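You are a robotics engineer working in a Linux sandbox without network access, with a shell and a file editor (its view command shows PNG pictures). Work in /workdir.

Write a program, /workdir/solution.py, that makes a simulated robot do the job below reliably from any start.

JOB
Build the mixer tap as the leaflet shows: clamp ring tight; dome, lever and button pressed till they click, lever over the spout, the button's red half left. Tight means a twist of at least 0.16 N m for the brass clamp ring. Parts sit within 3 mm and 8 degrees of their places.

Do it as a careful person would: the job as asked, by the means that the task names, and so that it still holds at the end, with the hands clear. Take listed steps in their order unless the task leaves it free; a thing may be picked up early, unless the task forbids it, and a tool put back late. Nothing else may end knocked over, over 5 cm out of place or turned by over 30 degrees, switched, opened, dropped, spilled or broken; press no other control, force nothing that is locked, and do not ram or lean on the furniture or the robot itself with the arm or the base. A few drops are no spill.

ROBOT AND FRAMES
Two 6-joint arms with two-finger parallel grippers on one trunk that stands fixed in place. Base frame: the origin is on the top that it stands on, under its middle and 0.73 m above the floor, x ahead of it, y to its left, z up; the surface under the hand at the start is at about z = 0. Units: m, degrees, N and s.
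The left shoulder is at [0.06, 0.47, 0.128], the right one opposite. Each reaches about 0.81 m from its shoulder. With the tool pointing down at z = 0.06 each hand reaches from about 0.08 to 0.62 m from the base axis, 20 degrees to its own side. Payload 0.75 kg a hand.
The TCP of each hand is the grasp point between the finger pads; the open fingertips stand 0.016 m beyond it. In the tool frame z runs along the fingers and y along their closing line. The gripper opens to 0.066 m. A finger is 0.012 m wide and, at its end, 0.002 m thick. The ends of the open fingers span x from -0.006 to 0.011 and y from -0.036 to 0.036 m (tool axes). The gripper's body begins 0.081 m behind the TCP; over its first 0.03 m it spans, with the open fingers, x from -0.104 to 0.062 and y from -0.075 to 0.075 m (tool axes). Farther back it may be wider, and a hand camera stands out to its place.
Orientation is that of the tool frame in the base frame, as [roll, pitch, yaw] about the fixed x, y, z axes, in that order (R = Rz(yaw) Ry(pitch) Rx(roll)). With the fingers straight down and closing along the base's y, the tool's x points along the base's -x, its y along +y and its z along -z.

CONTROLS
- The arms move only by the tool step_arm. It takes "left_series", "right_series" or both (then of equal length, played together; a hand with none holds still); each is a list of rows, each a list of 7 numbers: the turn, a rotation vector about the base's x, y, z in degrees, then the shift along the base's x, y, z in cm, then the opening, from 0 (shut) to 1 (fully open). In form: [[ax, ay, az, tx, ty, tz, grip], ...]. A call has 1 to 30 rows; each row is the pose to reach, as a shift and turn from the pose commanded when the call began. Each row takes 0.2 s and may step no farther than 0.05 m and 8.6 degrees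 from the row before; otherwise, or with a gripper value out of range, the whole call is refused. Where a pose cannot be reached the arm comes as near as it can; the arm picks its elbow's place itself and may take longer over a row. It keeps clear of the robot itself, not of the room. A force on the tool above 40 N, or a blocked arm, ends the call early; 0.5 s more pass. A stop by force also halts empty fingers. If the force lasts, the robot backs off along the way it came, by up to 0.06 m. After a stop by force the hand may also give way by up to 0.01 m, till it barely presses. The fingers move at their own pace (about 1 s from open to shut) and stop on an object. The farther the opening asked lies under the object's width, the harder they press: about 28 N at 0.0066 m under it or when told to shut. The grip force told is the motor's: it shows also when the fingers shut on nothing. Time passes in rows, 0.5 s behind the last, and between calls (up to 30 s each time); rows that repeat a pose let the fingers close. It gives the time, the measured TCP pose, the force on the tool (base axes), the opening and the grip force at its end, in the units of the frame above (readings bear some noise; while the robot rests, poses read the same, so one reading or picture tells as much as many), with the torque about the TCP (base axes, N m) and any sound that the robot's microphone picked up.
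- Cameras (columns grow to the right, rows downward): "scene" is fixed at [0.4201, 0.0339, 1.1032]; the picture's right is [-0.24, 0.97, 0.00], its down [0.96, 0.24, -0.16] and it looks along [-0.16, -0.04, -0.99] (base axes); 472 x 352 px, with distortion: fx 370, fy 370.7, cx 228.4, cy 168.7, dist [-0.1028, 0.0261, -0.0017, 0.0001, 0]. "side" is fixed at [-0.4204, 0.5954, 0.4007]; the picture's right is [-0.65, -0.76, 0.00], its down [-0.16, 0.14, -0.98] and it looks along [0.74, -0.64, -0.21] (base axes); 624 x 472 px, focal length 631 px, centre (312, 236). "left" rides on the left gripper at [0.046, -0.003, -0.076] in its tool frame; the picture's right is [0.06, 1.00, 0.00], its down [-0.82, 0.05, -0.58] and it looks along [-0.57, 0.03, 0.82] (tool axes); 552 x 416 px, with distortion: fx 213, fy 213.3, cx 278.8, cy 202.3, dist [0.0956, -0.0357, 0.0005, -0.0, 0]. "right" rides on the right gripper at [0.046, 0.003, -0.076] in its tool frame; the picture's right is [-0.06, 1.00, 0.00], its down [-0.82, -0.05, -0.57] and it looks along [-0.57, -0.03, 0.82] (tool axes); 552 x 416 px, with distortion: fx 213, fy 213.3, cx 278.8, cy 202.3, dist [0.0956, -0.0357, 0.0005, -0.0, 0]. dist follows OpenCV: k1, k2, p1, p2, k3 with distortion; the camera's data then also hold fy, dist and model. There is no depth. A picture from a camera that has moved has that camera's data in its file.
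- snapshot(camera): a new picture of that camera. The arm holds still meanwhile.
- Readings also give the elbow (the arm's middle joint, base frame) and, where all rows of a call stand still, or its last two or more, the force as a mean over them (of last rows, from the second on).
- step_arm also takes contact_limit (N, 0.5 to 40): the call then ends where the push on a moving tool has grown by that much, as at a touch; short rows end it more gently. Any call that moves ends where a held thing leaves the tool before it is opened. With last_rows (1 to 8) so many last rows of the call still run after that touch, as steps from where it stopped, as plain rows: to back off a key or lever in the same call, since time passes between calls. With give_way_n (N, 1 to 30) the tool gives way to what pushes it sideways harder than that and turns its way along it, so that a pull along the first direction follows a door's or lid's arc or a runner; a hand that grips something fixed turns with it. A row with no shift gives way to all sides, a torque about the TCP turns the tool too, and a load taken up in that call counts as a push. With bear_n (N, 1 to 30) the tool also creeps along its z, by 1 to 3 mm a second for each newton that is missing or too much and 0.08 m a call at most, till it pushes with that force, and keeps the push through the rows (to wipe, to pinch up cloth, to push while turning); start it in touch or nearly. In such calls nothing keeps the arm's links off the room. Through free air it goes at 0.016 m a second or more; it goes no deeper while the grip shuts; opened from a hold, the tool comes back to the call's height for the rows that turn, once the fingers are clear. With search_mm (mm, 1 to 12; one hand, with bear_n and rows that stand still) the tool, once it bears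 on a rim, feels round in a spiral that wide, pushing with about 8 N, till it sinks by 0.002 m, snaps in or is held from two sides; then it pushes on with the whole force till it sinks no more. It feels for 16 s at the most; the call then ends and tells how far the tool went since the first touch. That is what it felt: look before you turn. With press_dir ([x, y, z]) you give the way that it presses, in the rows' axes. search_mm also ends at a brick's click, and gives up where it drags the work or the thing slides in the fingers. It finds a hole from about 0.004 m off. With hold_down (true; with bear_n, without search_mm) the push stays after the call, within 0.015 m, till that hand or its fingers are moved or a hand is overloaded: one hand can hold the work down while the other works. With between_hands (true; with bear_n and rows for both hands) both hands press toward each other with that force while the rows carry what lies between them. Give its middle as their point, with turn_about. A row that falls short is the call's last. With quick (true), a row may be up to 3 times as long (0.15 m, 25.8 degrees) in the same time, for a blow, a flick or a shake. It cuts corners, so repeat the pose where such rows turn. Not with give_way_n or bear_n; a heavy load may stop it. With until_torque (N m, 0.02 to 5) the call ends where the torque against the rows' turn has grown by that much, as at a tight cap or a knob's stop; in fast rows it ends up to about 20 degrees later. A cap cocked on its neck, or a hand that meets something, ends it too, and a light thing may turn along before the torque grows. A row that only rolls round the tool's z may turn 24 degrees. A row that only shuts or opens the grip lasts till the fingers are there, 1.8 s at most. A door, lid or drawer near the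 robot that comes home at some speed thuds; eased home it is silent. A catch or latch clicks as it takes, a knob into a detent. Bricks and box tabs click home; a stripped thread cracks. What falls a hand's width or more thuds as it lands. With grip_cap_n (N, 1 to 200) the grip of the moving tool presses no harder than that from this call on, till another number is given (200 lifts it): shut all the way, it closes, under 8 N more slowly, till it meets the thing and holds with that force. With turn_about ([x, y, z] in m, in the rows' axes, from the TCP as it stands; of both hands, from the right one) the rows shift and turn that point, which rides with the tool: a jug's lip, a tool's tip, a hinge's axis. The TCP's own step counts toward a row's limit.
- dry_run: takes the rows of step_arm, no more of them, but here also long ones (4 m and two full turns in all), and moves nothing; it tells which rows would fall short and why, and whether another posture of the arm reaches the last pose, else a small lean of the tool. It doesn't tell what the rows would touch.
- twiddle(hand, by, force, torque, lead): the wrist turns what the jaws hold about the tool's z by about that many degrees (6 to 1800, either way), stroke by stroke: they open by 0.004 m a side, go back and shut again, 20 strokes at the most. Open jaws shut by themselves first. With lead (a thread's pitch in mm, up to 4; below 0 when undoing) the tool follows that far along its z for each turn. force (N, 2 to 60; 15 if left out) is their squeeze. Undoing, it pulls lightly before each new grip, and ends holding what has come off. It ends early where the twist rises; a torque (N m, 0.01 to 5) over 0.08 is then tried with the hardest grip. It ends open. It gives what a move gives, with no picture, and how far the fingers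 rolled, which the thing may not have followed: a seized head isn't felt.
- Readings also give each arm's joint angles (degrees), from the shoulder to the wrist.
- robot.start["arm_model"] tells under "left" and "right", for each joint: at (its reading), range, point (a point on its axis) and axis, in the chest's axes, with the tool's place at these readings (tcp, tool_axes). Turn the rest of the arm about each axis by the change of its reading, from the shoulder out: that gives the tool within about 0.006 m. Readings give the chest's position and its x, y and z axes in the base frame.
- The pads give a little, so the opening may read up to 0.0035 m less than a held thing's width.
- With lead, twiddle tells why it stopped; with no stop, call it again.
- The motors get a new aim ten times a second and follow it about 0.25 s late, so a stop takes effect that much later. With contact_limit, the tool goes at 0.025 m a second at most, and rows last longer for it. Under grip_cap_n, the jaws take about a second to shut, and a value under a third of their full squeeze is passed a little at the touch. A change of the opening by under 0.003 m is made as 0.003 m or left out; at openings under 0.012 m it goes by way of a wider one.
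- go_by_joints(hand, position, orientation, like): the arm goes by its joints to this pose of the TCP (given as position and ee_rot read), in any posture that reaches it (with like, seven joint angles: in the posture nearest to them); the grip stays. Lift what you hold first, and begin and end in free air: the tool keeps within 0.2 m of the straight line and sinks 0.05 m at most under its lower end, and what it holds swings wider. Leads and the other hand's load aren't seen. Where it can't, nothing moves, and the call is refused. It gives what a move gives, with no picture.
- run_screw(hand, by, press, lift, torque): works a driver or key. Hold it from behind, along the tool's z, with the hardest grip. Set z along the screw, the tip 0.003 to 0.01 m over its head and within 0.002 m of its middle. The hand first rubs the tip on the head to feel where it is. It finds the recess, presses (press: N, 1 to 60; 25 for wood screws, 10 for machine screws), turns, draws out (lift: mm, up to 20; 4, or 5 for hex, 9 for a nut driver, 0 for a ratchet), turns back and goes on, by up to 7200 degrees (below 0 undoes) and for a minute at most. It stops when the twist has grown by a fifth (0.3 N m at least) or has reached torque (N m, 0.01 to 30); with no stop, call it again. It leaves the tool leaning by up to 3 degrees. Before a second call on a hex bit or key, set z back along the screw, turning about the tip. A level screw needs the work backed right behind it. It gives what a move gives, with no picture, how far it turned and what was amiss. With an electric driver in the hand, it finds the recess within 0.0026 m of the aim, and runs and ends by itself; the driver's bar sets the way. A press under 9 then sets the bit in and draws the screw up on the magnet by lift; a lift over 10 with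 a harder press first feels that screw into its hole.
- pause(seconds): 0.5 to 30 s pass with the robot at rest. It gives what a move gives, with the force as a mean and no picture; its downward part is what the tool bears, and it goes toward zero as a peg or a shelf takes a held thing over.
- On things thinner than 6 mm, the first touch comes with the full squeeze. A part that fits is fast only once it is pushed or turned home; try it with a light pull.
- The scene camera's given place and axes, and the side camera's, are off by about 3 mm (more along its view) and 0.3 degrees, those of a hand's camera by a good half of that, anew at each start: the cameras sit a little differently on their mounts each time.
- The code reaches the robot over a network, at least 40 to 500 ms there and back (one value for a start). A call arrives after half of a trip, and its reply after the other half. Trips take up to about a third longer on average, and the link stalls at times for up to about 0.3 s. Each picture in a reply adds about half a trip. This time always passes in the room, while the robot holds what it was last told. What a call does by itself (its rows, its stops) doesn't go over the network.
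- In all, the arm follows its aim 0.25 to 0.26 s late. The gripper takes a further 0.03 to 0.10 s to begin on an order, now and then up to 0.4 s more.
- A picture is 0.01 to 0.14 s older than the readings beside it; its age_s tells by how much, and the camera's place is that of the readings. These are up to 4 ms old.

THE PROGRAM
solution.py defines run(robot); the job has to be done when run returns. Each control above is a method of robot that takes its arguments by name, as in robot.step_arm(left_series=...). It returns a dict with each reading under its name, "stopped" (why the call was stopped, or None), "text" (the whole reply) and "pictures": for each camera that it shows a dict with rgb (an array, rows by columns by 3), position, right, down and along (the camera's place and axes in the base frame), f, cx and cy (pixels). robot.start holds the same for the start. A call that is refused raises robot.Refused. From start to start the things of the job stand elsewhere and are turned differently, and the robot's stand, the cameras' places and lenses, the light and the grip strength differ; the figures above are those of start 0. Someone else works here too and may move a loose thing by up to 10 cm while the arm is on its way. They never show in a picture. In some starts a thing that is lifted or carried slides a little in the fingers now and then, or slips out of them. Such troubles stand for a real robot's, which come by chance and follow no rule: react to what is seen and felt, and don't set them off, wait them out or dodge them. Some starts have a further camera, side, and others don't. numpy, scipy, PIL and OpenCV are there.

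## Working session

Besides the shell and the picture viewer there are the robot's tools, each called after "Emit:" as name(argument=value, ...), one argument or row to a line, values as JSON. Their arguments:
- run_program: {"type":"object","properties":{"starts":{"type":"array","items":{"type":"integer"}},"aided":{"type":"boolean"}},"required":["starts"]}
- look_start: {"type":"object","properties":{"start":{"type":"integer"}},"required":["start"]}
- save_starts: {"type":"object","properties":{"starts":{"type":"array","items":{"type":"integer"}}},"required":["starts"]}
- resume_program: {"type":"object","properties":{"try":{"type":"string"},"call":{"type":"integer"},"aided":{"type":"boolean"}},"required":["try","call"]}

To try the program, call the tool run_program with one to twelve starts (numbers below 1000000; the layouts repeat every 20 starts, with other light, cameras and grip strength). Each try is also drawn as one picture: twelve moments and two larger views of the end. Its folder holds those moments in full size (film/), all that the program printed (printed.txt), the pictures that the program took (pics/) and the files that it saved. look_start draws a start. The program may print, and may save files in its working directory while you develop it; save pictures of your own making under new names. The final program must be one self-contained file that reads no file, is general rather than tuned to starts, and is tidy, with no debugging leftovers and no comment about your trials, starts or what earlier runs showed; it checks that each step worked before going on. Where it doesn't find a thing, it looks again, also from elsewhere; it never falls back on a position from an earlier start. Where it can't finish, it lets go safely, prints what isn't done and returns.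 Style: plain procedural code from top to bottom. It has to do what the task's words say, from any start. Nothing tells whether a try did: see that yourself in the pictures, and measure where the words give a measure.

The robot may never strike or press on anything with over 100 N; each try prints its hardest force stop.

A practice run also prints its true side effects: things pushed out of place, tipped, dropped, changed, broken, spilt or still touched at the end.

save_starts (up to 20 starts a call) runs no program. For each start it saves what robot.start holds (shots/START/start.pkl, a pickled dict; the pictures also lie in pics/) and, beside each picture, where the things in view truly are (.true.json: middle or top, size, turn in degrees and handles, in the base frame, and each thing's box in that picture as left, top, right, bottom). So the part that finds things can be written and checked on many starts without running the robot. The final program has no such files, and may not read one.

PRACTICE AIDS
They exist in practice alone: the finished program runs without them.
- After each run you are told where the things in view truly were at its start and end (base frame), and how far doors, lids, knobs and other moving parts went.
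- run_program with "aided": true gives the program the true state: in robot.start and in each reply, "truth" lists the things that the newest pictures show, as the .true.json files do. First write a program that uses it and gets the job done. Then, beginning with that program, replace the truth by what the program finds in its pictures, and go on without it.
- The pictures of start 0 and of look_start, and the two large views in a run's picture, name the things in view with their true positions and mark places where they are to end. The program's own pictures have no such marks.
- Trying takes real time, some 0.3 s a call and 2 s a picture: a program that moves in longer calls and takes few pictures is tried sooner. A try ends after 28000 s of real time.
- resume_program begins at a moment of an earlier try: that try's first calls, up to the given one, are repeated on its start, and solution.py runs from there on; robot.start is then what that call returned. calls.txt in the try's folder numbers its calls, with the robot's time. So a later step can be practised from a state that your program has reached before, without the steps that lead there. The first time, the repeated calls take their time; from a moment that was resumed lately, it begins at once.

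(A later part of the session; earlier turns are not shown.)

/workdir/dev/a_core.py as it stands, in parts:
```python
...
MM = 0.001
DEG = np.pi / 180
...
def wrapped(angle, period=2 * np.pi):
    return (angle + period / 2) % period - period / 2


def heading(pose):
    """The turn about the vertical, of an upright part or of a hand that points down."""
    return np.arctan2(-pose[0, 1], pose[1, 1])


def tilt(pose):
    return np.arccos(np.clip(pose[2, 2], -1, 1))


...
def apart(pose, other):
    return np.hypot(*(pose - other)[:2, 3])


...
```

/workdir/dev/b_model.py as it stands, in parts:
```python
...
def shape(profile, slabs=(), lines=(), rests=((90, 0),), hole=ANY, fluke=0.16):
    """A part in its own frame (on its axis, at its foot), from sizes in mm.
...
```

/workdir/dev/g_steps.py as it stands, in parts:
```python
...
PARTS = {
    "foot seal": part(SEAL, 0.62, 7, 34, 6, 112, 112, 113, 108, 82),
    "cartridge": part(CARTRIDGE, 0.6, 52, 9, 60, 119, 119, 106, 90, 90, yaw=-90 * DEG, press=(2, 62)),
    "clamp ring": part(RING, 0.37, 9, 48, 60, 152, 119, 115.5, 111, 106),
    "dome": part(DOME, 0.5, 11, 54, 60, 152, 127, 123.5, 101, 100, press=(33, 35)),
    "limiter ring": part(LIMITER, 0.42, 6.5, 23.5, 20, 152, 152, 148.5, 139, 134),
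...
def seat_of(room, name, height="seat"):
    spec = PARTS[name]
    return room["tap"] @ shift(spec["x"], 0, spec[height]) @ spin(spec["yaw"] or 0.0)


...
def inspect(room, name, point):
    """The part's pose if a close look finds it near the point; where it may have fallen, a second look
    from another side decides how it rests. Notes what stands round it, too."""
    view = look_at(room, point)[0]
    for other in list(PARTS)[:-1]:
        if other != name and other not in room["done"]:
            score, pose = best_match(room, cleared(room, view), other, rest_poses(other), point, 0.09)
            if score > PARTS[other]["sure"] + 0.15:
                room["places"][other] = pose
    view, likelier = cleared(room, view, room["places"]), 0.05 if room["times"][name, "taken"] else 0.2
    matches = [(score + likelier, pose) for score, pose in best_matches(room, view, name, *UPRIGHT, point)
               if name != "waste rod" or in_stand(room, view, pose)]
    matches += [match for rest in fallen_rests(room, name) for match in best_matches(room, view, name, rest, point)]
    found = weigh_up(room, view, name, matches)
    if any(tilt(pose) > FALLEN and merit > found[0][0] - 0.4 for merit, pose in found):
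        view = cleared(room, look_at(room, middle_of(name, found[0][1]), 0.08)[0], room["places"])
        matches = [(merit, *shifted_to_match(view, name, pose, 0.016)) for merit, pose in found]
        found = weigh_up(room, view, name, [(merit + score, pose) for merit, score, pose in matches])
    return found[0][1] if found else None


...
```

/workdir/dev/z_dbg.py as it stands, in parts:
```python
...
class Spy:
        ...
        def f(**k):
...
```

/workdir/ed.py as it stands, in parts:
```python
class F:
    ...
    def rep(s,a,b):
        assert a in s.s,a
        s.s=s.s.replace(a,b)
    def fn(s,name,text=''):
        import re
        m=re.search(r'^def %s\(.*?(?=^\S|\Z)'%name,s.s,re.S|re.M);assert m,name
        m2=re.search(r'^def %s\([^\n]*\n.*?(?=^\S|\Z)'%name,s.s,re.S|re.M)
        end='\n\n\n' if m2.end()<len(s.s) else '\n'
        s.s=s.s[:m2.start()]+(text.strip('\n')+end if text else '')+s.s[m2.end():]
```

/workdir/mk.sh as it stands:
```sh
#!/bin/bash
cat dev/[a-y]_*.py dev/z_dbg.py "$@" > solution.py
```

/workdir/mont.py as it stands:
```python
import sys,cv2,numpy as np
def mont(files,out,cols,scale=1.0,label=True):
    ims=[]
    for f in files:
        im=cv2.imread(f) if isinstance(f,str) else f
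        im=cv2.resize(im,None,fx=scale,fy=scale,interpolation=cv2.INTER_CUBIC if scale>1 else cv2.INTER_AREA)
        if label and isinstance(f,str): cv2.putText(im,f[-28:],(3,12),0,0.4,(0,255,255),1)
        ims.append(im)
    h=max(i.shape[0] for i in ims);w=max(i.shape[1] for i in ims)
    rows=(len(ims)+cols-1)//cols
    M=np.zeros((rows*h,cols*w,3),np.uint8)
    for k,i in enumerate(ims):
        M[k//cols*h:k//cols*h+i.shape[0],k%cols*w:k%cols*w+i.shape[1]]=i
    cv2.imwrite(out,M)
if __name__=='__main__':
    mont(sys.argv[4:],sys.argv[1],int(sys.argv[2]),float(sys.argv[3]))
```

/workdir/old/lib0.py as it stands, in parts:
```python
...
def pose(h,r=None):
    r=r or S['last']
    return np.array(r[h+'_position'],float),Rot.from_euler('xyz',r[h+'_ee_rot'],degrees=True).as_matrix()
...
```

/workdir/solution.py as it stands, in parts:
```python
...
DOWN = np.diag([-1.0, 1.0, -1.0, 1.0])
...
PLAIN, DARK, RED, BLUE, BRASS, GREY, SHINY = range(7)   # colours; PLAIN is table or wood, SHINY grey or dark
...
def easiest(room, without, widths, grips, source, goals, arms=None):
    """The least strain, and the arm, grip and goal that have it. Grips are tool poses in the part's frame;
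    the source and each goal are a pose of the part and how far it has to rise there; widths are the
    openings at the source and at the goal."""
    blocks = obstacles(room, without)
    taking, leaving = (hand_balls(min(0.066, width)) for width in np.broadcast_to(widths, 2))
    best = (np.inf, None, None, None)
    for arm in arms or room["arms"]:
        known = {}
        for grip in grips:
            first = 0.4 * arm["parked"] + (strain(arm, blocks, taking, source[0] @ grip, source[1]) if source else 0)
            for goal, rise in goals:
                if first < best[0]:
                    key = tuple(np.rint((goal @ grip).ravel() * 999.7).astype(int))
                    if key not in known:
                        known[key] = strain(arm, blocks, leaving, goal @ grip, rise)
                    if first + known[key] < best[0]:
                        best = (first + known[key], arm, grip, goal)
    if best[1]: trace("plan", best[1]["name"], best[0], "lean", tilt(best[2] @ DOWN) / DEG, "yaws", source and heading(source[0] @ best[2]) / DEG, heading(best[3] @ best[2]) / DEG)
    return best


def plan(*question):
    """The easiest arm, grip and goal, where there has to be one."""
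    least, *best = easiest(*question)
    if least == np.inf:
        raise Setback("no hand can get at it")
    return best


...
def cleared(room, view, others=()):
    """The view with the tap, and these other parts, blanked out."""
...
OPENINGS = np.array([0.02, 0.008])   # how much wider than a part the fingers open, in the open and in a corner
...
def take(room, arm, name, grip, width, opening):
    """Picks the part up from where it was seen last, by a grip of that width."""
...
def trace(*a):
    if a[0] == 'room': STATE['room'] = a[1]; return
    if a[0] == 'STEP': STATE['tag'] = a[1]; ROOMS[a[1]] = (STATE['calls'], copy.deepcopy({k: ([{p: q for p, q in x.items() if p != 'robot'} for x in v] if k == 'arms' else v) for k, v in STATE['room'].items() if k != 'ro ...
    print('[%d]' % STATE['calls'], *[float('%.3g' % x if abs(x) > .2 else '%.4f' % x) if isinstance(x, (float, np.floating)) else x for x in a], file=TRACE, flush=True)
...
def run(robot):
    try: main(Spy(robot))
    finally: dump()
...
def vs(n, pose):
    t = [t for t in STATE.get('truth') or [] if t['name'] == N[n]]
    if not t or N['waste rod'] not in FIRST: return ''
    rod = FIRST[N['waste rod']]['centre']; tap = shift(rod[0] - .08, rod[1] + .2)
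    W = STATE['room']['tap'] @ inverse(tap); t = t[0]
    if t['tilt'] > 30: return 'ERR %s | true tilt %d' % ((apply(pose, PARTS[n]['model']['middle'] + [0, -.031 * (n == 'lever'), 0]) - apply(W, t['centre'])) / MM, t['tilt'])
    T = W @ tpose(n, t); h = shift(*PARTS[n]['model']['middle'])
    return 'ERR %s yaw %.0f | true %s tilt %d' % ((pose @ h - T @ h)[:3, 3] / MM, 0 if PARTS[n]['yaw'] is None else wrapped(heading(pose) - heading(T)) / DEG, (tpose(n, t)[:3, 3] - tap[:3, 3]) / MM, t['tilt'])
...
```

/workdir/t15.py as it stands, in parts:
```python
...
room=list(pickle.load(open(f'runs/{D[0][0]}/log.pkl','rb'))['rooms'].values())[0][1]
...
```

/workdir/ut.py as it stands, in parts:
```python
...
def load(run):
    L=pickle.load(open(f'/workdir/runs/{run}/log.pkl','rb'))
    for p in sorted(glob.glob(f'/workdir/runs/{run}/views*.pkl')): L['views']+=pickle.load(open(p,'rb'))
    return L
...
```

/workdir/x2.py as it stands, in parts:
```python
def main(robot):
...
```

```bash
cd /workdir && grep -n "def is_placed" -A12 old/dev_028/g_steps.py; cat ed.py; cat x2.py; cat t13.py; cat t14.py; cat res.py; cat tr.sh; ls runs | tail -40; ls /tmp/*.pkl
```

```text
561:def is_placed(room, name, pose):
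562-    """Whether the part sits on the tap so that it only has to be pressed or screwed home."""
563-    spec, error = PARTS[name], difference(pose, seat_of(room, name))
564-    if name == "foot seal":
565-        return np.hypot(*error[:2]) < 4 * MM
566-    return np.hypot(*error[:2]) < 3.5 * MM and pose[2, 3] < min(spec["inside"], spec["release"] + 0.012) + 1 * MM \
567-        and tilt(pose) < 8 * DEG and (spec["yaw"] is None or abs(wrapped(heading(pose) - heading(seat_of(room, name)))) < (6 if name == "button" else 12) * DEG)
568-
569-
570-def fasten(room, name):
571-    """Presses or screws the placed part home; True if it is fast."""
572-    def clicked():
573-        return sum(arm["clicks"] for arm in room["arms"]) > CLICKING.index(name)
class F:
    def __init__(s,n):
        import glob
        s.p=glob.glob('/workdir/dev/%s*'%n)[0];s.s=open(s.p).read()
    def __enter__(s): return s
    def __exit__(s,t,*a):
        if t is None: open(s.p,'w').write(s.s)
    def rep(s,a,b):
        assert a in s.s,a
        s.s=s.s.replace(a,b)
    def fn(s,name,text=''):
        import re
        m=re.search(r'^def %s\(.*?(?=^\S|\Z)'%name,s.s,re.S|re.M);assert m,name
        m2=re.search(r'^def %s\([^\n]*\n.*?(?=^\S|\Z)'%name,s.s,re.S|re.M)
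        end='\n\n\n' if m2.end()<len(s.s) else '\n'
        s.s=s.s[:m2.start()]+(text.strip('\n')+end if text else '')+s.s[m2.end():]
def main(robot):
    tap = np.eye(4)
    arms = [new_arm(robot, name, tap) for name in ("left", "right")]
    room = {"robot": robot, "tap": tap, "arms": arms, "fixtures": robot_blocks(arms), "stands": [], "places": {},
            "done": [], "looks": [], "found": [], "times": Counter(), "scene offset": np.eye(4)}
    trace("room", room)
    rng = np.random.default_rng(int(np.asarray(robot.start['pictures']['scene']['rgb']).sum()))
    survey(room)
    for name in WHICH:
        trace("STEP", name); spec = PARTS[name]; dropped = troubled = False; story = []; c0 = STATE['calls']
        for _ in range(8):
            try:
                if troubled: recover(room)
                troubled = False
                pose = locate(room, name)
                story.append('%d/%d' % (round(tilt(pose) / DEG), TRUTH[N[name]]['tilt']))
                if not dropped and tilt(pose) < FALLEN:
                    if name == 'cartridge': pose = room['places'][name] = find_lug(room, pose)
                    arm, grip, _ = plan(room, name, spec['width'] + OPENINGS, grips_for(name, spec['pad'], spec['width'], LEANS), (pose, .05), [(pose, .05)])
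                    take(room, arm, name, grip, spec['width']); held = arm['held']['pose']
                    ang = rng.uniform(60, 85) if name not in ('cartridge', 'waste rod') else 25
                    rest = turn([0, ang * DEG, 0]) if name == 'lever' else turn(held[1, :3] * ang * DEG)
                    h = rng.uniform(.04, .08)
                    goal = plan(room, None, .066, [inverse(held)], None, [(raised(p, h), 0) for r in (rest, inverse(rest)) for p, _ in free_places(room, name, r, 6)], [arm])[2]
                    travel(room, arm, goal @ inverse(held)); set_grip(arm, .066); set_grip(arm, 0); dropped = True
                    raise Setback('drop')
                if tilt(pose) < FALLEN: story.append('OK'); break
                if name == 'waste rod':
                    bring(room, name); p = sight_on_tap(room, name); story.append(str(TRUTH[N[name]]['centre']))
                    if p is not None: story.append('OK'); break
                else: set_upright(room, name)
            except (Setback, robot.Refused) as e:
                trace('SETBACK', name, e); troubled = True; story.append(str(e)[:30])
        print(name, STATE['calls'] - c0, story)
WHICH = ['cartridge', 'clamp ring', 'dome', 'lever', 'button', 'waste rod']
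from ut import *
D=pickle.load(open('/tmp/fallen.pkl','rb'));R={};ims=[];cnt=Counter()
for r,c,n,v,t in D:
    if n not in sys.argv[1:]: continue
    cnt[r,n]+=1
    if cnt[r,n]>3: continue
    if r not in R: R[r]=list(pickle.load(open(f'runs/{r}/log.pkl','rb'))['rooms'].values())[0][1]
    room=R[r];view=cleared(room,fl(v));s='';best=None
    for rest in [*UPRIGHT,*PARTS[n]['model']['rests']]:
        score,pose=best_match(room,view,n,rest_poses(n,[rest]),np.array(t['centre']),.04)
        pose,share=refine(room,view,n,pose);after=likeness(view,PARTS[n]['model'],pose)[0][0]
        s+=' %s%d: %.2f %.2f %.2f |'%('*' if abs(rest[0]/DEG-t['tilt'])<9 else ' ',round(rest[0]/DEG),score,after,share)
        if abs(rest[0]/DEG-t['tilt'])<9: best=pose
    print(r[-3:],c,n[:4],s)
    ims.append(zoom(fl(v),middle_of(n,best),.018 if n=='button' else .04,220,gain=1.2,pts=[apply(best,visible_edges(view,PARTS[n]['model'],best)[0])],text=c))
mont(ims,'v/m.png',6,1)
"""upright vs fallen merits in normal inspect views"""
from ut import *
import re
out={n:[] for n in PARTS}
for d in sorted(glob.glob('runs/%s_*'%sys.argv[1]))[int(sys.argv[2])::2]:
    L=load(d[5:])
    for n,(c0,room) in L['rooms'].items():
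        c=[int(l.split(']')[0][1:]) for l in open(d+'/trace.txt') if '] inspect '+n in l and int(l.split(']')[0][1:])>c0]
        V=[V for V in L['views'] if V['call']==c[0]][0];t=tr(V,n)
        if not t: continue
        view=cleared(room,fl(V['view']));p=np.array(t['centre'])
        u=weigh_up(room,view,n,best_matches(room,view,n,*UPRIGHT,p))
        f=weigh_up(room,view,n,[m for r in PARTS[n]['model']['rests'] for m in best_matches(room,view,n,r,p)])
        out[n].append('%.2f/%s'%(u[0][0] if u else 0,'%.2f(%d)'%(f[0][0],round(tilt(f[0][1])/DEG)) if f else '-'))
for n in out: print(n[:5],*out[n])
"""res.py NNN : outcome per start from the log"""
from ut import *
import re
for d in sorted(glob.glob('runs/%s_*'%sys.argv[1]),key=lambda s:int(s.split('start')[1])):
    T=open(d+'/trace.txt').read().split('\n')
    sb=[re.sub(r'SETBACK ','',l)[:70] for l in T if 'SETBACK' in l]
    steps=[l.split()[0] for l in T if 'STEP' in l]
    dips={};tag=''
    for l in T:
        if 'STEP' in l: tag=l.split()[2][:3]
        if '] dip' in l: dips[tag]=dips.get(tag,0)+1
    st=[float(l.split()[2]) for l in T if '] stroke' in l]
    print(d[5:],open(d+'/calls.txt').read().split('\n')[-2],'|',open(d+'/printed.txt').read().strip().split('\n')[-1][:60],'| dips',*dips.values(),'| turn',sum(st),'|',''.join(steps))
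    if sb: print('    ',*sb)
#!/bin/bash
# tr.sh run from [to]
awk -v a=${2:-0} -v b=${3:-99999} '{n=substr($1,2)+0; if(n>=a&&n<=b)print}' runs/$1/trace.txt | tr -s ' ' | sed 's/\[ /[/g; s/ \]/]/g; s/-0\. /0 /g; s/\. / /g' | cut -c1-220
016_start56
016_start57
016_start58
016_start59
017_start61
017_start66
018_start0
019_start61
019_start66
019_start71
019_start72
020_start66
021_start66
022_start66
023_start66
024_start71
024_start72
024_start81
024_start84
024_start87
024_start88
025_start81
026_start81
027_start100
027_start109
027_start119
028_start120
028_start121
028_start122
028_start123
028_start124
028_start126
028_start130
028_start133
028_start135
028_start138
029_start120
030_start125
030_start129
030_start139
/tmp/fallen.pkl
```

```bash
cd /workdir && python3 - <<'E'
from ed import F
with F('g_') as f:
    f.fn('is_placed','''
def is_placed(room, name, pose):
    """Whether the part sits on the tap so that it only has to be pressed or screwed home."""
    spec, seat = PARTS[name], seat_of(room, name)
    if name == "foot seal":   # the cartridge pushes it down the bore
        return apart(pose, seat) < 4 * MM
    slack = min(3.5 + room["times"][name, "taken"], 6.5) if name == "button" else 12   # the others are keyed
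    return (apart(pose, seat) < 3.5 * MM and pose[2, 3] < min(spec["inside"], spec["release"] + 0.012) + 1 * MM
            and tilt(pose) < 8 * DEG
            and (spec["yaw"] is None or abs(wrapped(heading(pose) - heading(seat))) < slack * DEG))
''')
with F('b_') as f:
    f.rep('''RING = shape([(21.3, 0, BRASS, 1), (24, 0, BRASS, 1), (24, 19.5, BRASS, 1), (12.5, 20, BRASS, 1),
              (12.5, 16, BRASS, 0), (21.3, 16, BRASS, 1)]''','''RING = shape([(22, 0, BRASS, 1), (24, 0, BRASS, 1), (24, 19.5, BRASS, 1), (12.5, 20, BRASS, 1),
              (13.2, 16, BRASS, 0), (22, 16, BRASS, 1)]''')
E
./mk.sh; python3 t13.py "clamp ring" | cut -c1-150; cat t15.py | head -30
```

```text
129 120 clam   0: 0.61 0.62 0.54 |  90: 0.46 0.37 0.33 | *180: 0.71 0.70 0.64 |
129 122 clam   0: 0.58 0.59 0.52 |  90: 0.43 0.39 0.36 | *180: 0.65 0.65 0.58 |
129 124 clam   0: 0.63 0.63 0.74 |  90: 0.55 0.34 0.32 | *180: 0.71 0.70 0.69 |
from ut import *
D=[d for d in pickle.load(open('/tmp/fallen.pkl','rb')) if d[2]=='clamp ring'];ims=[]
room=list(pickle.load(open(f'runs/{D[0][0]}/log.pkl','rb'))['rooms'].values())[0][1]
for zf,rin,ro,rh,sh in ((16,22,24,13.2,1),(16,22,24,13.2,0),(15.5,22,24,13.4,1),(16,21.7,24,13,1),(16,22,24.4,13.2,1)):
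  M=PARTS['clamp ring']['model']=shape([(rin, 0, BRASS, 1), (ro, 0, BRASS, 1),(24,1,BRASS,0), (24, 19.5, BRASS, 1), (12.5, 20, BRASS, 1),(rh, zf, BRASS, sh), (rin, zf, BRASS, 1)], rests=((90, 0), (180, 0)), hole=DARK)
  s=''
  for r,c,n,v,t in D:
    view=cleared(room,fl(v))
    for rest in [(0,0),(np.pi,0)]:
        score,pose=best_match(room,view,n,rest_poses(n,[rest]),np.array(t['centre']),.04);pose,share=refine(room,view,n,pose);s+=' %.2f'%(score+share)
    s+=' |'
    if (zf,rin)==(17,21): ims.append(zoom(fl(v),middle_of(n,pose),.03,280,gain=1.3,pts=[apply(pose,visible_edges(view,M,pose)[0][::2])],text=c))
  print(zf,rin,ro,s)
```

```bash
cd /workdir && python3 - <<'E'
from ed import F
with F('g_') as f:
    f.rep('''    view, likelier = cleared(room, view, room["places"]), 0.05 if room["times"][name, "taken"] else 0.2
''','''    view, likelier = cleared(room, view, room["places"]), 0.05 if room["times"][name, "taken"] else 0.2
    if name == "clamp ring":   # upturned, it still looks much like an upright one
        likelier -= 0.2
''')
with F('d_') as f:
    f.rep('''    if best[1]: trace("plan", best[1]["name"], best[0], "lean", tilt(best[2] @ DOWN) / DEG, "yaws", source and heading(source[0] @ best[2]) / DEG, heading(best[3] @ best[2]) / DEG)''',
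    '''    trace(*(["plan", best[1]["name"], best[0], "lean", tilt(best[2] @ DOWN) / DEG, "yaws", source and heading(source[0] @ best[2]) / DEG, heading(best[3] @ best[2]) / DEG] if best[1] else ["noplan"]))''')
s=open('x2.py').read()
s=s.replace("plan(room, name, spec['width'] + OPENINGS, grips_for","plan(room, name, spec['width'] + OPENINGS[0], grips_for").replace("take(room, arm, name, grip, spec['width'])","take(room, arm, name, grip, spec['width'], spec['width'] + OPENINGS[0])")
s=s.replace("WHICH = ['cartridge', 'clamp ring', 'dome', 'lever', 'button', 'waste rod']","WHICH = ['button', 'waste rod', 'cartridge', 'limiter ring', 'dome', 'lever', 'clamp ring']")
open('x2.py','w').write(s)
E
cat > fin.sh <<'E'
#!/bin/bash
# the final file: no tracing
cat dev/[a-l]_*.py | grep -v '^\s*trace(' | sed 's/^def main(robot):/def run(robot):/' > solution.py
python3 -c "import ast;ast.parse(open('solution.py').read())" && grep -c "" solution.py && grep -n "trace\|vs(" solution.py
E
chmod +x fin.sh; ./fin.sh; awk 'length>120' solution.py | wc -l
```

```text
1878
10
```

Emit:
run_program(
  starts=[204,215],
)

```text
start 204: the program ran to its end; ended at 970 s after 583 calls; force stops 0; side effects: none; picture: runs/031_start204/film.png
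truly, at the start (base frame, m): rubber foot seal middle [0.321, 0.203, 0.004], turned 9.0 degrees; tap cartridge middle [0.292, 0.371, 0.031], turned -89.0 degrees; red limiter ring middle [0.425, 0.051, 0.005], turned 95.0 degrees; pop-up waste rod middle [0.365, -0.15, 0.049], turned -90.0 degrees; brass clamp ring middle [0.134, 0.268, 0.01], turned -27.0 degrees; chrome dome middle [0.215, -0.197, 0.018], turned -148.0 degrees; tap lever middle [0.289, -0.376, 0.015], turned -89.0 degrees; hot and cold button middle [0.424, -0.189, 0.007], turned -166.0 degrees; mixer tap leaflet middle [0.562, 0.056, 0.133], turned -87.0 degrees
truly, at the end (base frame, m): rubber foot seal middle [0.285, 0.05, 0.086], turned 8.0 degrees; red limiter ring middle [0.285, 0.049, 0.138], turned 1.0 degrees; pop-up waste rod middle [0.335, 0.05, 0.063], turned 130.0 degrees; brass clamp ring middle [0.285, 0.05, 0.116], turned 46.0 degrees; chrome dome middle [0.285, 0.05, 0.118], turned 128.0 degrees; tap lever middle [0.253, 0.051, 0.15], turned -93.0 degrees; hot and cold button middle [0.284, 0.05, 0.166], turned -93.0 degrees
dome: it has turned in the fingers
The tap is built.

start 215: the program ran to its end; ended at 882 s after 544 calls; force stops 0; side effects: none; picture: runs/031_start215/film.png
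truly, at the start (base frame, m): rubber foot seal middle [0.128, 0.239, 0.004], turned 116.0 degrees; tap cartridge middle [0.048, 0.079, 0.031], turned -130.0 degrees; red limiter ring middle [0.137, 0.146, 0.005], turned 43.0 degrees; pop-up waste rod middle [0.365, -0.1, 0.049], turned -90.0 degrees; brass clamp ring middle [0.33, 0.295, 0.01], turned -44.0 degrees; chrome dome middle [0.187, -0.116, 0.018], turned -126.0 degrees; tap lever middle [0.295, -0.28, 0.015], turned -11.0 degrees; hot and cold button middle [0.332, -0.048, 0.007], turned 146.0 degrees; mixer tap leaflet middle [0.588, 0.137, 0.133], turned -91.0 degrees
truly, at the end (base frame, m): rubber foot seal middle [0.285, 0.1, 0.086], turned 101.0 degrees; tap cartridge middle [0.287, 0.1, 0.121], turned -90.0 degrees; red limiter ring middle [0.285, 0.099, 0.138], turned -17.0 degrees; pop-up waste rod middle [0.335, 0.1, 0.063], turned 154.0 degrees; brass clamp ring middle [0.285, 0.1, 0.116], turned -97.0 degrees; chrome dome middle [0.285, 0.1, 0.118], turned 65.0 degrees; tap lever middle [0.254, 0.099, 0.15], turned -89.0 degrees; hot and cold button middle [0.285, 0.1, 0.166], turned -88.0 degrees; mixer tap leaflet middle [0.588, 0.137, 0.133], turned -91.0 degrees
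The tap is built.
```

View /workdir/runs/031_start204/film.png

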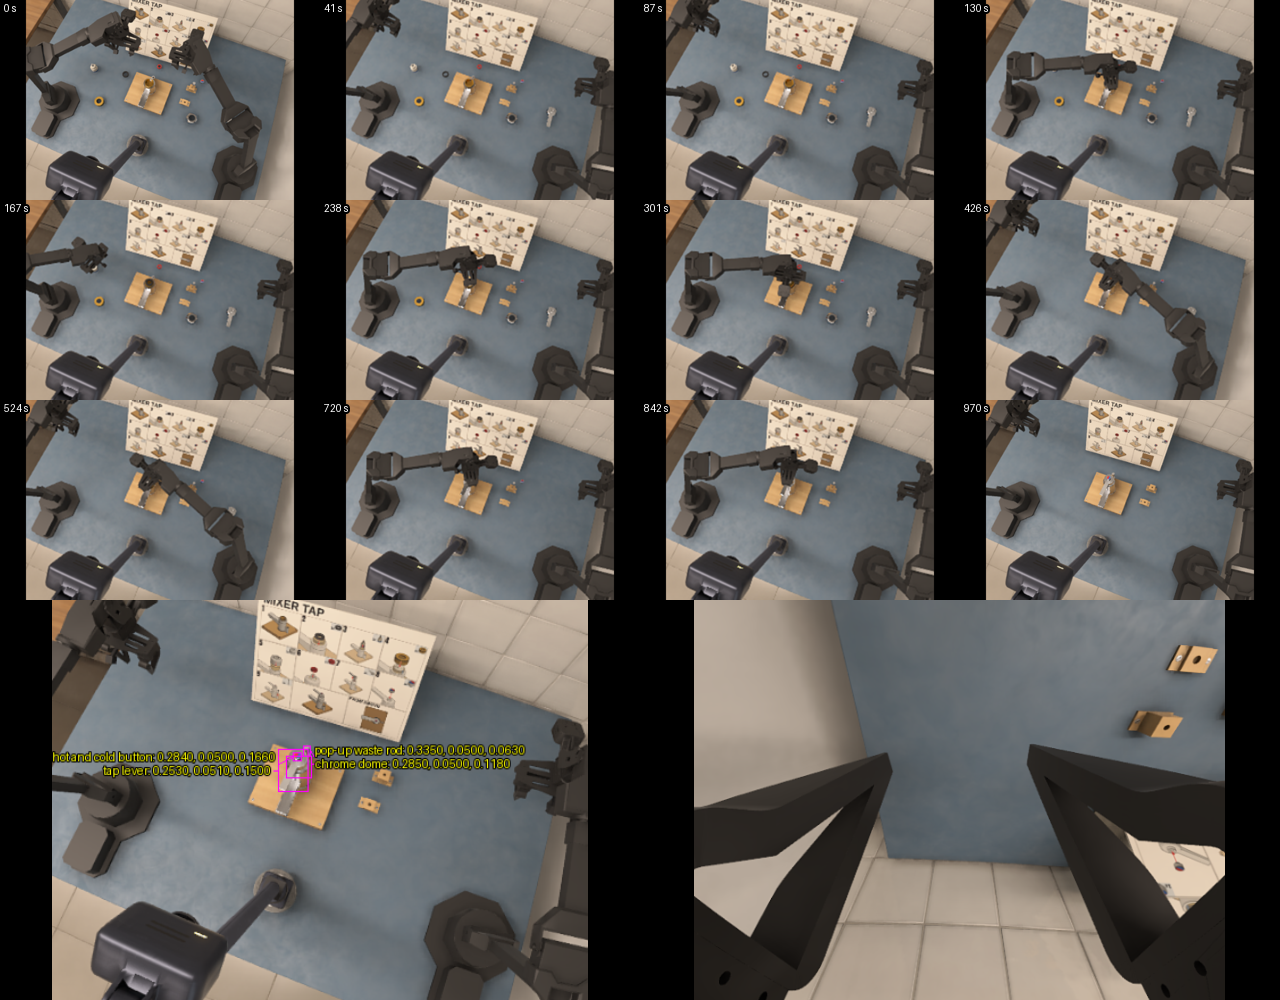

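```bash
cd /workdir && mkdir -p old/safe && cp solution.py old/safe/solution_031.py && ./mk.sh x2.py
```

```text
(no output)
```

Emit:
run_program(
  starts=[141,146,152],
  aided=true,
)

```text
start 141: the program ran to its end; ended at 1616 s after 649 calls; force stops 0; side effects: mt nut is still touched; picture: runs/032_start141/film.png
truly, at the start (base frame, m): rubber foot seal middle [0.534, 0.051, 0.004], turned 113.0 degrees; tap cartridge middle [0.348, 0.382, 0.031], turned 97.0 degrees; red limiter ring middle [0.075, 0.178, 0.005], turned 116.0 degrees; pop-up waste rod middle [0.465, -0.15, 0.049], turned -90.0 degrees; brass clamp ring middle [0.298, 0.276, 0.01], turned -21.0 degrees; chrome dome middle [0.318, -0.115, 0.018], turned 9.0 degrees; tap lever middle [0.466, -0.287, 0.015], turned 71.0 degrees; hot and cold button middle [0.473, -0.095, 0.007], turned -167.0 degrees; mixer tap leaflet middle [0.68, 0.062, 0.133], turned -92.0 degrees
truly, at the end (base frame, m): rubber foot seal middle [0.534, 0.051, 0.004], turned 113.0 degrees; tap cartridge middle [0.261, 0.304, 0.031], turned 89.0 degrees; red limiter ring middle [0.405, 0.318, 0.005], turned -151.0 degrees; pop-up waste rod middle [0.435, 0.05, 0.063], turned -57.0 degrees; brass clamp ring middle [0.144, 0.118, 0.054], turned -54.0 degrees; chrome dome middle [0.196, -0.126, 0.018], turned -94.0 degrees; tap lever middle [0.411, -0.3, 0.018], turned 179.0 degrees; hot and cold button middle [0.291, -0.244, 0.007], turned 67.0 degrees
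button 81 ['0/0', 'drop', '180/180', '90/90', 'the fingers did not get round ', '90/90', '0/0', 'OK']
waste rod 64 ['0/0', 'drop', '87/87', '[0.435, 0.05, 0.063]', 'OK']
cartridge 22 ['0/0', 'drop', '0/0', 'OK']
limiter ring 23 ['0/0', 'drop', '0/180', 'OK']
dome 89 ['0/0', 'drop', '180/180', 'stopped in row 4 (right hand):', '180/180', '90/90', '0/0', 'OK']
lever 182 ['0/0', 'stopped in row 16 (right hand)', '0/0', 'drop', '180/180', '90/90', 'no hand can get at it', '90/90', 'no hand can get at it', '90/90', 'no hand can get at it', '90/90', 'no hand can get at it', 'it is nowhere to be seen']
clamp ring 155 ['0/0', 'no hand can get at it', '0/0', 'no hand can get at it', '0/0', 'no hand can get at it', '0/0', 'no hand can get at it', '0/0', 'no hand can get at it', 'stopped in row 4 (left hand): ', '0/0', 'no hand can get at it', '0/0', 'no hand can get at it']

start 146: the program ran to its end; ended at 2500 s after 702 calls; force stops 0; side effects: mt button on the floor; picture: runs/032_start146/film.png
truly, at the start (base frame, m): rubber foot seal middle [0.238, 0.424, 0.004], turned 43.0 degrees; tap cartridge middle [0.253, 0.278, 0.031], turned 7.0 degrees; red limiter ring middle [0.23, 0.216, 0.005], turned 20.0 degrees; pop-up waste rod middle [0.265, -0.15, 0.049], turned -90.0 degrees; brass clamp ring middle [0.316, 0.006, 0.01], turned -116.0 degrees; chrome dome middle [-0.082, -0.077, 0.018], turned 41.0 degrees; tap lever middle [0.204, -0.343, 0.015], turned 42.0 degrees; hot and cold button middle [0.072, -0.226, 0.007], turned -122.0 degrees; mixer tap leaflet middle [0.481, 0.087, 0.133], turned -90.0 degrees
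truly, at the end (base frame, m): 
button 60 ['0/0', 'drop', '45/90', 'it has moved', '90/90', '0/0', 'OK']
waste rod 98 ['0/0', 'drop', '87/87', '[0.344, -0.247, 0.005]', '87/87', '[0.235, 0.05, 0.063]', 'OK']
cartridge 23 ['0/0', 'drop', '0/0', 'OK']
limiter ring 20 ['0/0', 'drop', '0/77', 'OK']
dome 73 ['0/0', 'drop', '180/0', '90/0', '0/0', 'OK']
lever 321 ['0/0', 'drop', 'it is nowhere to be seen', '90/0', 'no hand can get at it', '90/0', 'no hand can get at it', '90/0', 'no hand can get at it', 'it is nowhere to be seen', '146/0', 'the fingers did not get round ', '146/0', 'the fingers did not get round ']
clamp ring 73 ['0/0', 'drop', '180/0', '90/0', '0/0', 'OK']

start 152: the program crashed; ended at 302 s after 177 calls; force stops 0; side effects: none; picture: runs/032_start152/film.png
truly, at the start (base frame, m): rubber foot seal middle [0.14, 0.31, 0.004], turned -37.0 degrees; tap cartridge middle [0.103, 0.171, 0.031], turned 163.0 degrees; red limiter ring middle [0.339, -0.05, 0.005], turned -127.0 degrees; pop-up waste rod middle [0.315, -0.2, 0.049], turned -90.0 degrees; brass clamp ring middle [0.215, 0.228, 0.01], turned 176.0 degrees; chrome dome middle [0.048, -0.184, 0.018], turned 79.0 degrees; tap lever middle [0.221, -0.41, 0.015], turned 19.0 degrees; hot and cold button middle [0.316, -0.23, 0.007], turned 8.0 degrees; mixer tap leaflet middle [0.519, 0.045, 0.133], turned -89.0 degrees
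truly, at the end (base frame, m): rubber foot seal middle [0.14, 0.31, 0.004], turned -37.0 degrees; tap cartridge middle [0.103, 0.171, 0.031], turned 163.0 degrees; red limiter ring middle [0.339, -0.05, 0.005], turned -127.0 degrees; pop-up waste rod middle [0.285, 0.0, 0.063], turned -104.0 degrees; brass clamp ring middle [0.215, 0.228, 0.01], turned 176.0 degrees; chrome dome middle [0.048, -0.184, 0.018], turned 79.0 degrees; tap lever middle [0.221, -0.41, 0.015], turned 19.0 degrees; hot and cold button middle [0.44, -0.301, 0.007], turned -91.0 degrees; mixer tap leaflet middle [0.519, 0.045, 0.133], turned -89.0 degrees
button 74 ['0/0', 'drop', '180/180', '90/90', '0/0', 'OK']
Traceback (most recent call last):
  File "solution.py", line 1943, in run
    try: main(Spy(robot))
         ~~~~^^^^^^^^^^^^
  File "solution.py", line 2001, in main
    bring(room, name); p = sight_on_tap(room, name); story.append(str(TRUTH[N[name]]['centre']))
                           ~~~~~~~~~~~~^^^^^^^^^^^^
  File "solution.py", line 1485, in sight_on_tap
    screens += [(DOME, room["places"]["dome"]), (LEVER, room["places"]["lever"])]
                                                        ~~~~~~~~~~~~~~^^^^^^^^^
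KeyError: 'lever'
```

```bash
cd /workdir && grep -n ">>" runs/032_start141/trace.txt | cut -c1-330; echo; grep -n ">>" runs/032_start146/trace.txt | cut -c1-330; grep STEP runs/032_start146/trace.txt
```

```text
26:[52]    >> step_arm  heard: thud
157:[264]    >> step_arm  stopped in row 4 (right hand): the held thing left the tool; the commanded pose is now the measured one
195:[329]    >> step_arm  stopped in row 16 (right hand): the held thing left the tool; the commanded pose is now the measured one
460:[607]    >> step_arm  stopped in row 4 (left hand): the held thing left the tool; the commanded pose is now the measured one

62:[112]    >> step_arm  heard: thud, thud
188:[326]    >> step_arm  heard: thud, thud
[34] STEP button
[94] STEP waste rod
[192] STEP cartridge
[215] STEP limiter ring
[235] STEP dome
[308] STEP lever
[629] STEP clamp ring
```

View /workdir/runs/032_start146/film.png

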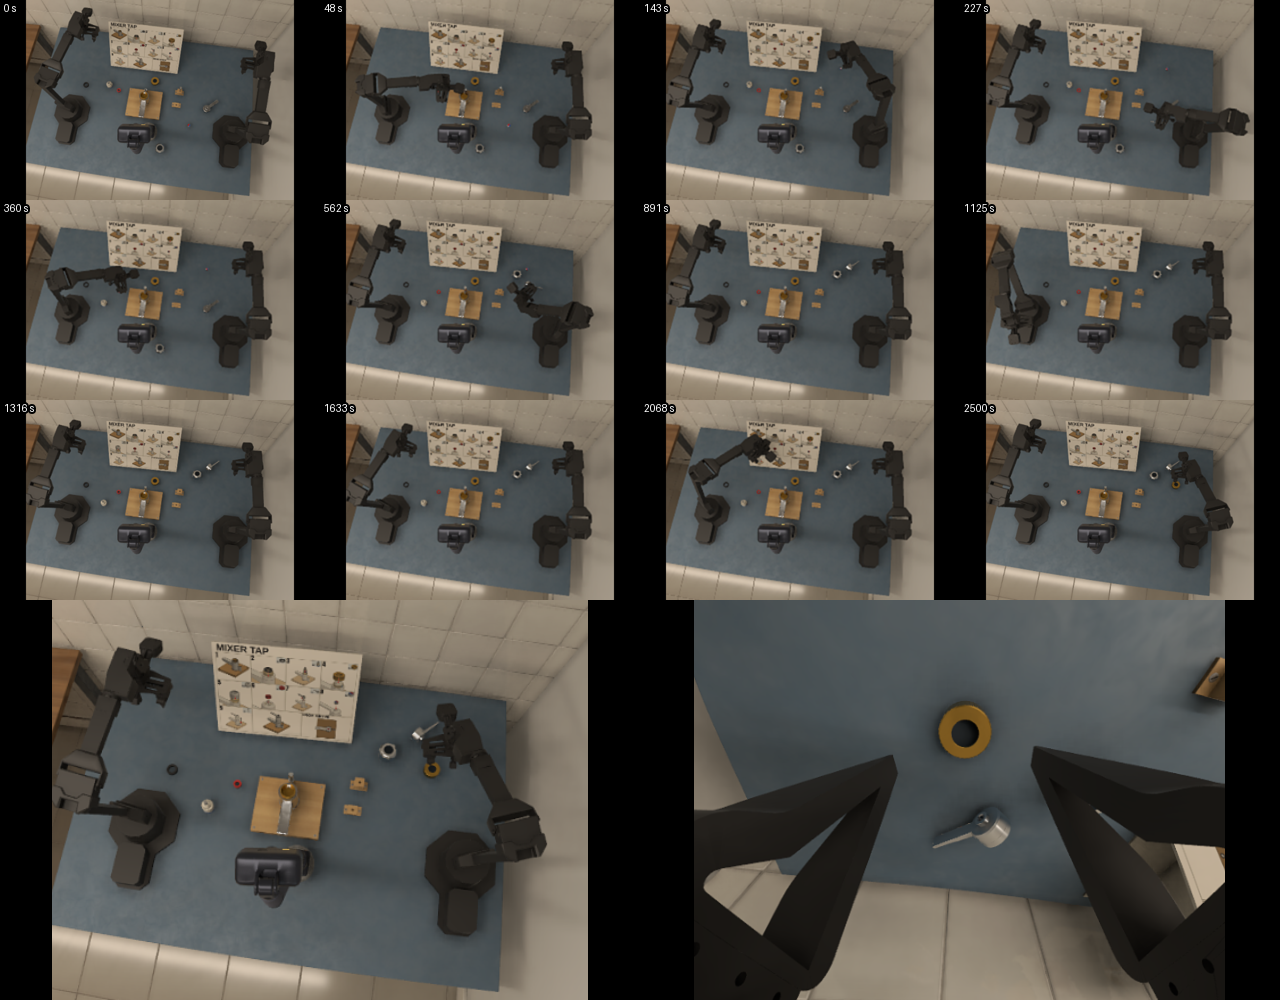

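```bash
cd /workdir && python3 - <<'E'
from ut import *
L=pickle.load(open('runs/032_start146/log.pkl','rb'))
last=None
for c,n,k,r in L['log']:
    t=[t for t in r.get('truth') or [] if 'button' in t['name']]
    if t and t[0]['centre']!=last and c>85: print(c,t[0]['centre'],t[0]['tilt']); last=t[0]['centre']
print([ (c,len(r.get('truth') or [])) for c,n,k,r in L['log'] if n=='snapshot' and 200<c<280])
E
./tr.sh 032_start146 215 262; ./tr.sh 032_start146 308 420 | head -50
```

```text
86 [0.442, -0.304, 0.012] 1
87 [0.441, -0.304, 0.009] 2
88 [0.441, -0.305, 0.007] 2
[(201, 9), (205, 9), (208, 9), (215, 9), (217, 9), (219, 9), (221, 9), (224, 9), (227, 9), (235, 0), (239, 0), (241, 0), (243, 0), (246, 0), (249, 0), (258, 0), (260, 0), (262, 0), (264, 0), (266, 0), (270, 0), (276, 0), (279, 0)]
[215] inspect cartridge 0: 1.52 ERR [0.8 0.4 0.1] yaw 66 | true [-51.3 236.2 0.] tilt 0
[215] STEP limiter ring
[215] plan left 0.0002 lean 0.0 yaws None -60.0
[217] inspect limiter ring 0: 1.89 90: 1.01 90: 1.01 90: 0.97 90: 0.90 ERR [0.5 -0.6 0.] yaw 0 | true [45 166 0.] tilt 0
[217] plan left 0.543 lean 10.0 yaws -60.0 -60.0
[219] sight 0.929 0.821 ERR [0.6 -0.1 0.1] yaw 0 | true [45 166 0.] tilt 0
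[221] sight 0.952 0.784 ERR [1 0.1 0.1] yaw 0 | true [45 166 0.] tilt 0
[224] sight 0.94 0.724 ERR [0.9 0.3 0.2] yaw 0 | true [45 166 0.] tilt 0
[227] held 0.772 [-0.1 0.2 0.9 -0.4 -0.4 -0.] ERR [0.2 0.8 0.6] yaw 0 | true [46 167 45.] tilt 0
[227] plan left 6.0 lean 11.2 yaws None 30.2
[230] SETBACK limiter ring drop
[233] plan left 0.0432 lean 0.0 yaws None 15.0
[235] inspect limiter ring 0: 1.95 90: 1.07 90: 1.07 90: 1.04 90: 1.04 
[235] STEP dome
[235] plan right 0.842 lean 18.0 yaws None 75.0
[239] inspect dome 0: 1.80 180: 1.13 90: 0.93 
[239] plan right 2.08 lean 18.0 yaws -120.0 -120.0
[241] sight 0.618 0.712 
[243] sight 0.522 0.701 
[246] sight 0.454 0.765 
[249] held 0.867 [0 0 0.1 -0.5 0.3 -0.] 
[249] plan right 3.32 lean 18.0 yaws None -29.8
[254] SETBACK dome drop
[256] plan right 0.0001 lean 0.0 yaws None 15.0
[258] inspect dome 
[260] lead 0.514 [268.2 -315.3 0.]
[260] plan right 0.4 lean 0.0 yaws None 30.0
[262] inspect dome 180: 1.31 90: 0.97 90: 0.92 
[262] plan right 0.0469 lean 0.0 yaws None 105.0
[308] inspect dome 0: 1.48 90: 0.90 
[308] STEP lever
[308] plan right 0.0009 lean 0.0 yaws None 45.0
[310] inspect lever 0: 1.66 146: 1.28 90: 0.97 
[310] plan right 0.0494 lean 0.0 yaws None 120.0
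[312] inspect lever 0: 3.13 146: 2.39 
[312] plan right 0.507 lean 10.0 yaws 102.0 102.0
[314] sight 0.761 0.599 
[316] sight 0.783 0.607 
[320] sight 0.655 0.545 
[323] held 0.651 [0.1 0.1 1.3 0.6 -0.3 0.3] 
[323] plan right 4.25 lean 11.7 yaws None 37.4
[326] >> step_arm heard: thud, thud
[326] SETBACK lever drop
[328] plan right 0.0001 lean 0.0 yaws None 30.0
[330] inspect lever 
[332] lead 0.585 [451.2 -311.4 0.]
[332] plan right 0.4 lean 0.0 yaws None 15.0
[334] inspect lever 
[334] lead 0.455 [438.7 -301.7 0.]
[334] plan right 0.0461 lean 0.0 yaws None 90.0
[336] inspect lever 
[336] lead 0.379 [388.7 305.3 0.]
[336] plan left 0.4 lean 0.0 yaws None -30.0
[339] inspect lever 
[339] lead 0.718 [449.7 -308.4 30.]
[339] lead 0.576 [442.9 -306.4 31.1]
[339] lead 0.533 [389 31.8 21.9]
[339] plan left 0.418 lean 18.0 yaws None -45.0
[341] inspect lever 
[341] plan right 0.461 lean 0.0 yaws None 105.0
[344] lead 0.307 [463.2 -293.4 0.]
[344] lead 0.262 [517.4 -392.7 0.]
[344] lead 0.1711 [438.6 -287.9 0.]
[344] lead 0.396 [467.7 -293.5 31.1]
[344] lead 0.307 [527.2 -379.7 31.1]
[344] lead 0.226 [428.5 -308.4 21.9]
[344] plan right 0.0737 lean 0.0 yaws None -0.0
[346] lead 0.533 [33.3 -43.3 0.]
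[346] plan right 0.626 lean 18.0 yaws None 135.0
[348] inspect lever 
[348] lead 0.524 [35.3 -41 0.]
[348] plan right 1.65 lean 35.0 yaws None 45.0
[351] inspect lever 
[351] lead 0.457 [46.5 -27 0.]
[351] plan right 2.61 lean 18.0 yaws None -150.0
[354] inspect lever 
[354] lead 0.613 [28.8 -34.9 31.1]
[354] lead 0.565 [27.2 -49.3 31.1]
[354] lead 0.457 [352.9 -114.3 31.1]
```

```bash
cd /workdir && cat ut.py; python3 - <<'E'
from ut import *
L=load('032_start146')
ims=[]
for V in L['views']:
    if V['call'] in (235,256,258,260,262,264,310,330,334,336,344):
        im=V['view']['rgb'].astype(np.uint8).copy(); cv2.putText(im,str(V['call']),(10,30),0,1,(255,255,0),2); ims.append(cv2.resize(im,(414,312)))
mont(ims,'v/m.png',4,1)
E
```

```text
import sys,pickle,glob,json,os
import numpy as np,cv2
from mont import mont
for f in sorted(glob.glob('/workdir/dev/[a-y]_*.py')): exec(compile(open(f).read(),f,'exec'))
np.set_printoptions(suppress=True,precision=1,linewidth=200)
VERB=[0]
def trace(*a):
    if VERB[0]: print(*a)
def load(run):
    L=pickle.load(open(f'/workdir/runs/{run}/log.pkl','rb'))
    for p in sorted(glob.glob(f'/workdir/runs/{run}/views*.pkl')): L['views']+=pickle.load(open(p,'rb'))
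    return L
def fl(v):
    v=dict(v);v['rgb']=v['rgb'].astype(np.float32);return v
def zoom(v,c,r,out=380,pts=None,gain=1,text=None,px=None):
    uv=project(v,np.array(c,float)) if len(c)==3 else np.array(c,float)
    if len(c)==3: r=r*v['focal'][0]/apply(inverse(v['pose']),c)[2]
    s=out/(2*r);M=np.array([[s,0,out/2-s*uv[0]],[0,s,out/2-s*uv[1]]])
    im=cv2.warpAffine(np.clip(v['rgb'][...,::-1]*float(gain),0,255).astype(np.uint8),M,(out,out),flags=cv2.INTER_CUBIC)
    for P,col in zip([project(v,p) for p in pts or []]+list(px or []),[(0,255,0),(255,0,255),(0,255,255),(0,0,255)]):
        for q in (P*s+M[:,2]):
            if np.abs(q).max()<2000: cv2.circle(im,tuple(np.round(q*16).astype(int)),14,col,-1,cv2.LINE_AA,4)
    if text: cv2.putText(im,str(text),(3,13),0,0.42,(0,255,255),1)
    return im
def truth(i):
    T={}
    for f in glob.glob(f'/workdir/shots/{i%20}/pics/*.true.json'):
        for t in json.load(open(f))['things']: T[t['name']]=t
    return T
exec(open('/workdir/dev/z_dbg.py').read().split('finally: dump()')[1]);TRUTH={};STATE={}
def tr(V,n):
    t=[t for t in V['truth'] or [] if t['name']==N.get(n,n)]
    return t[0] if t else None
```

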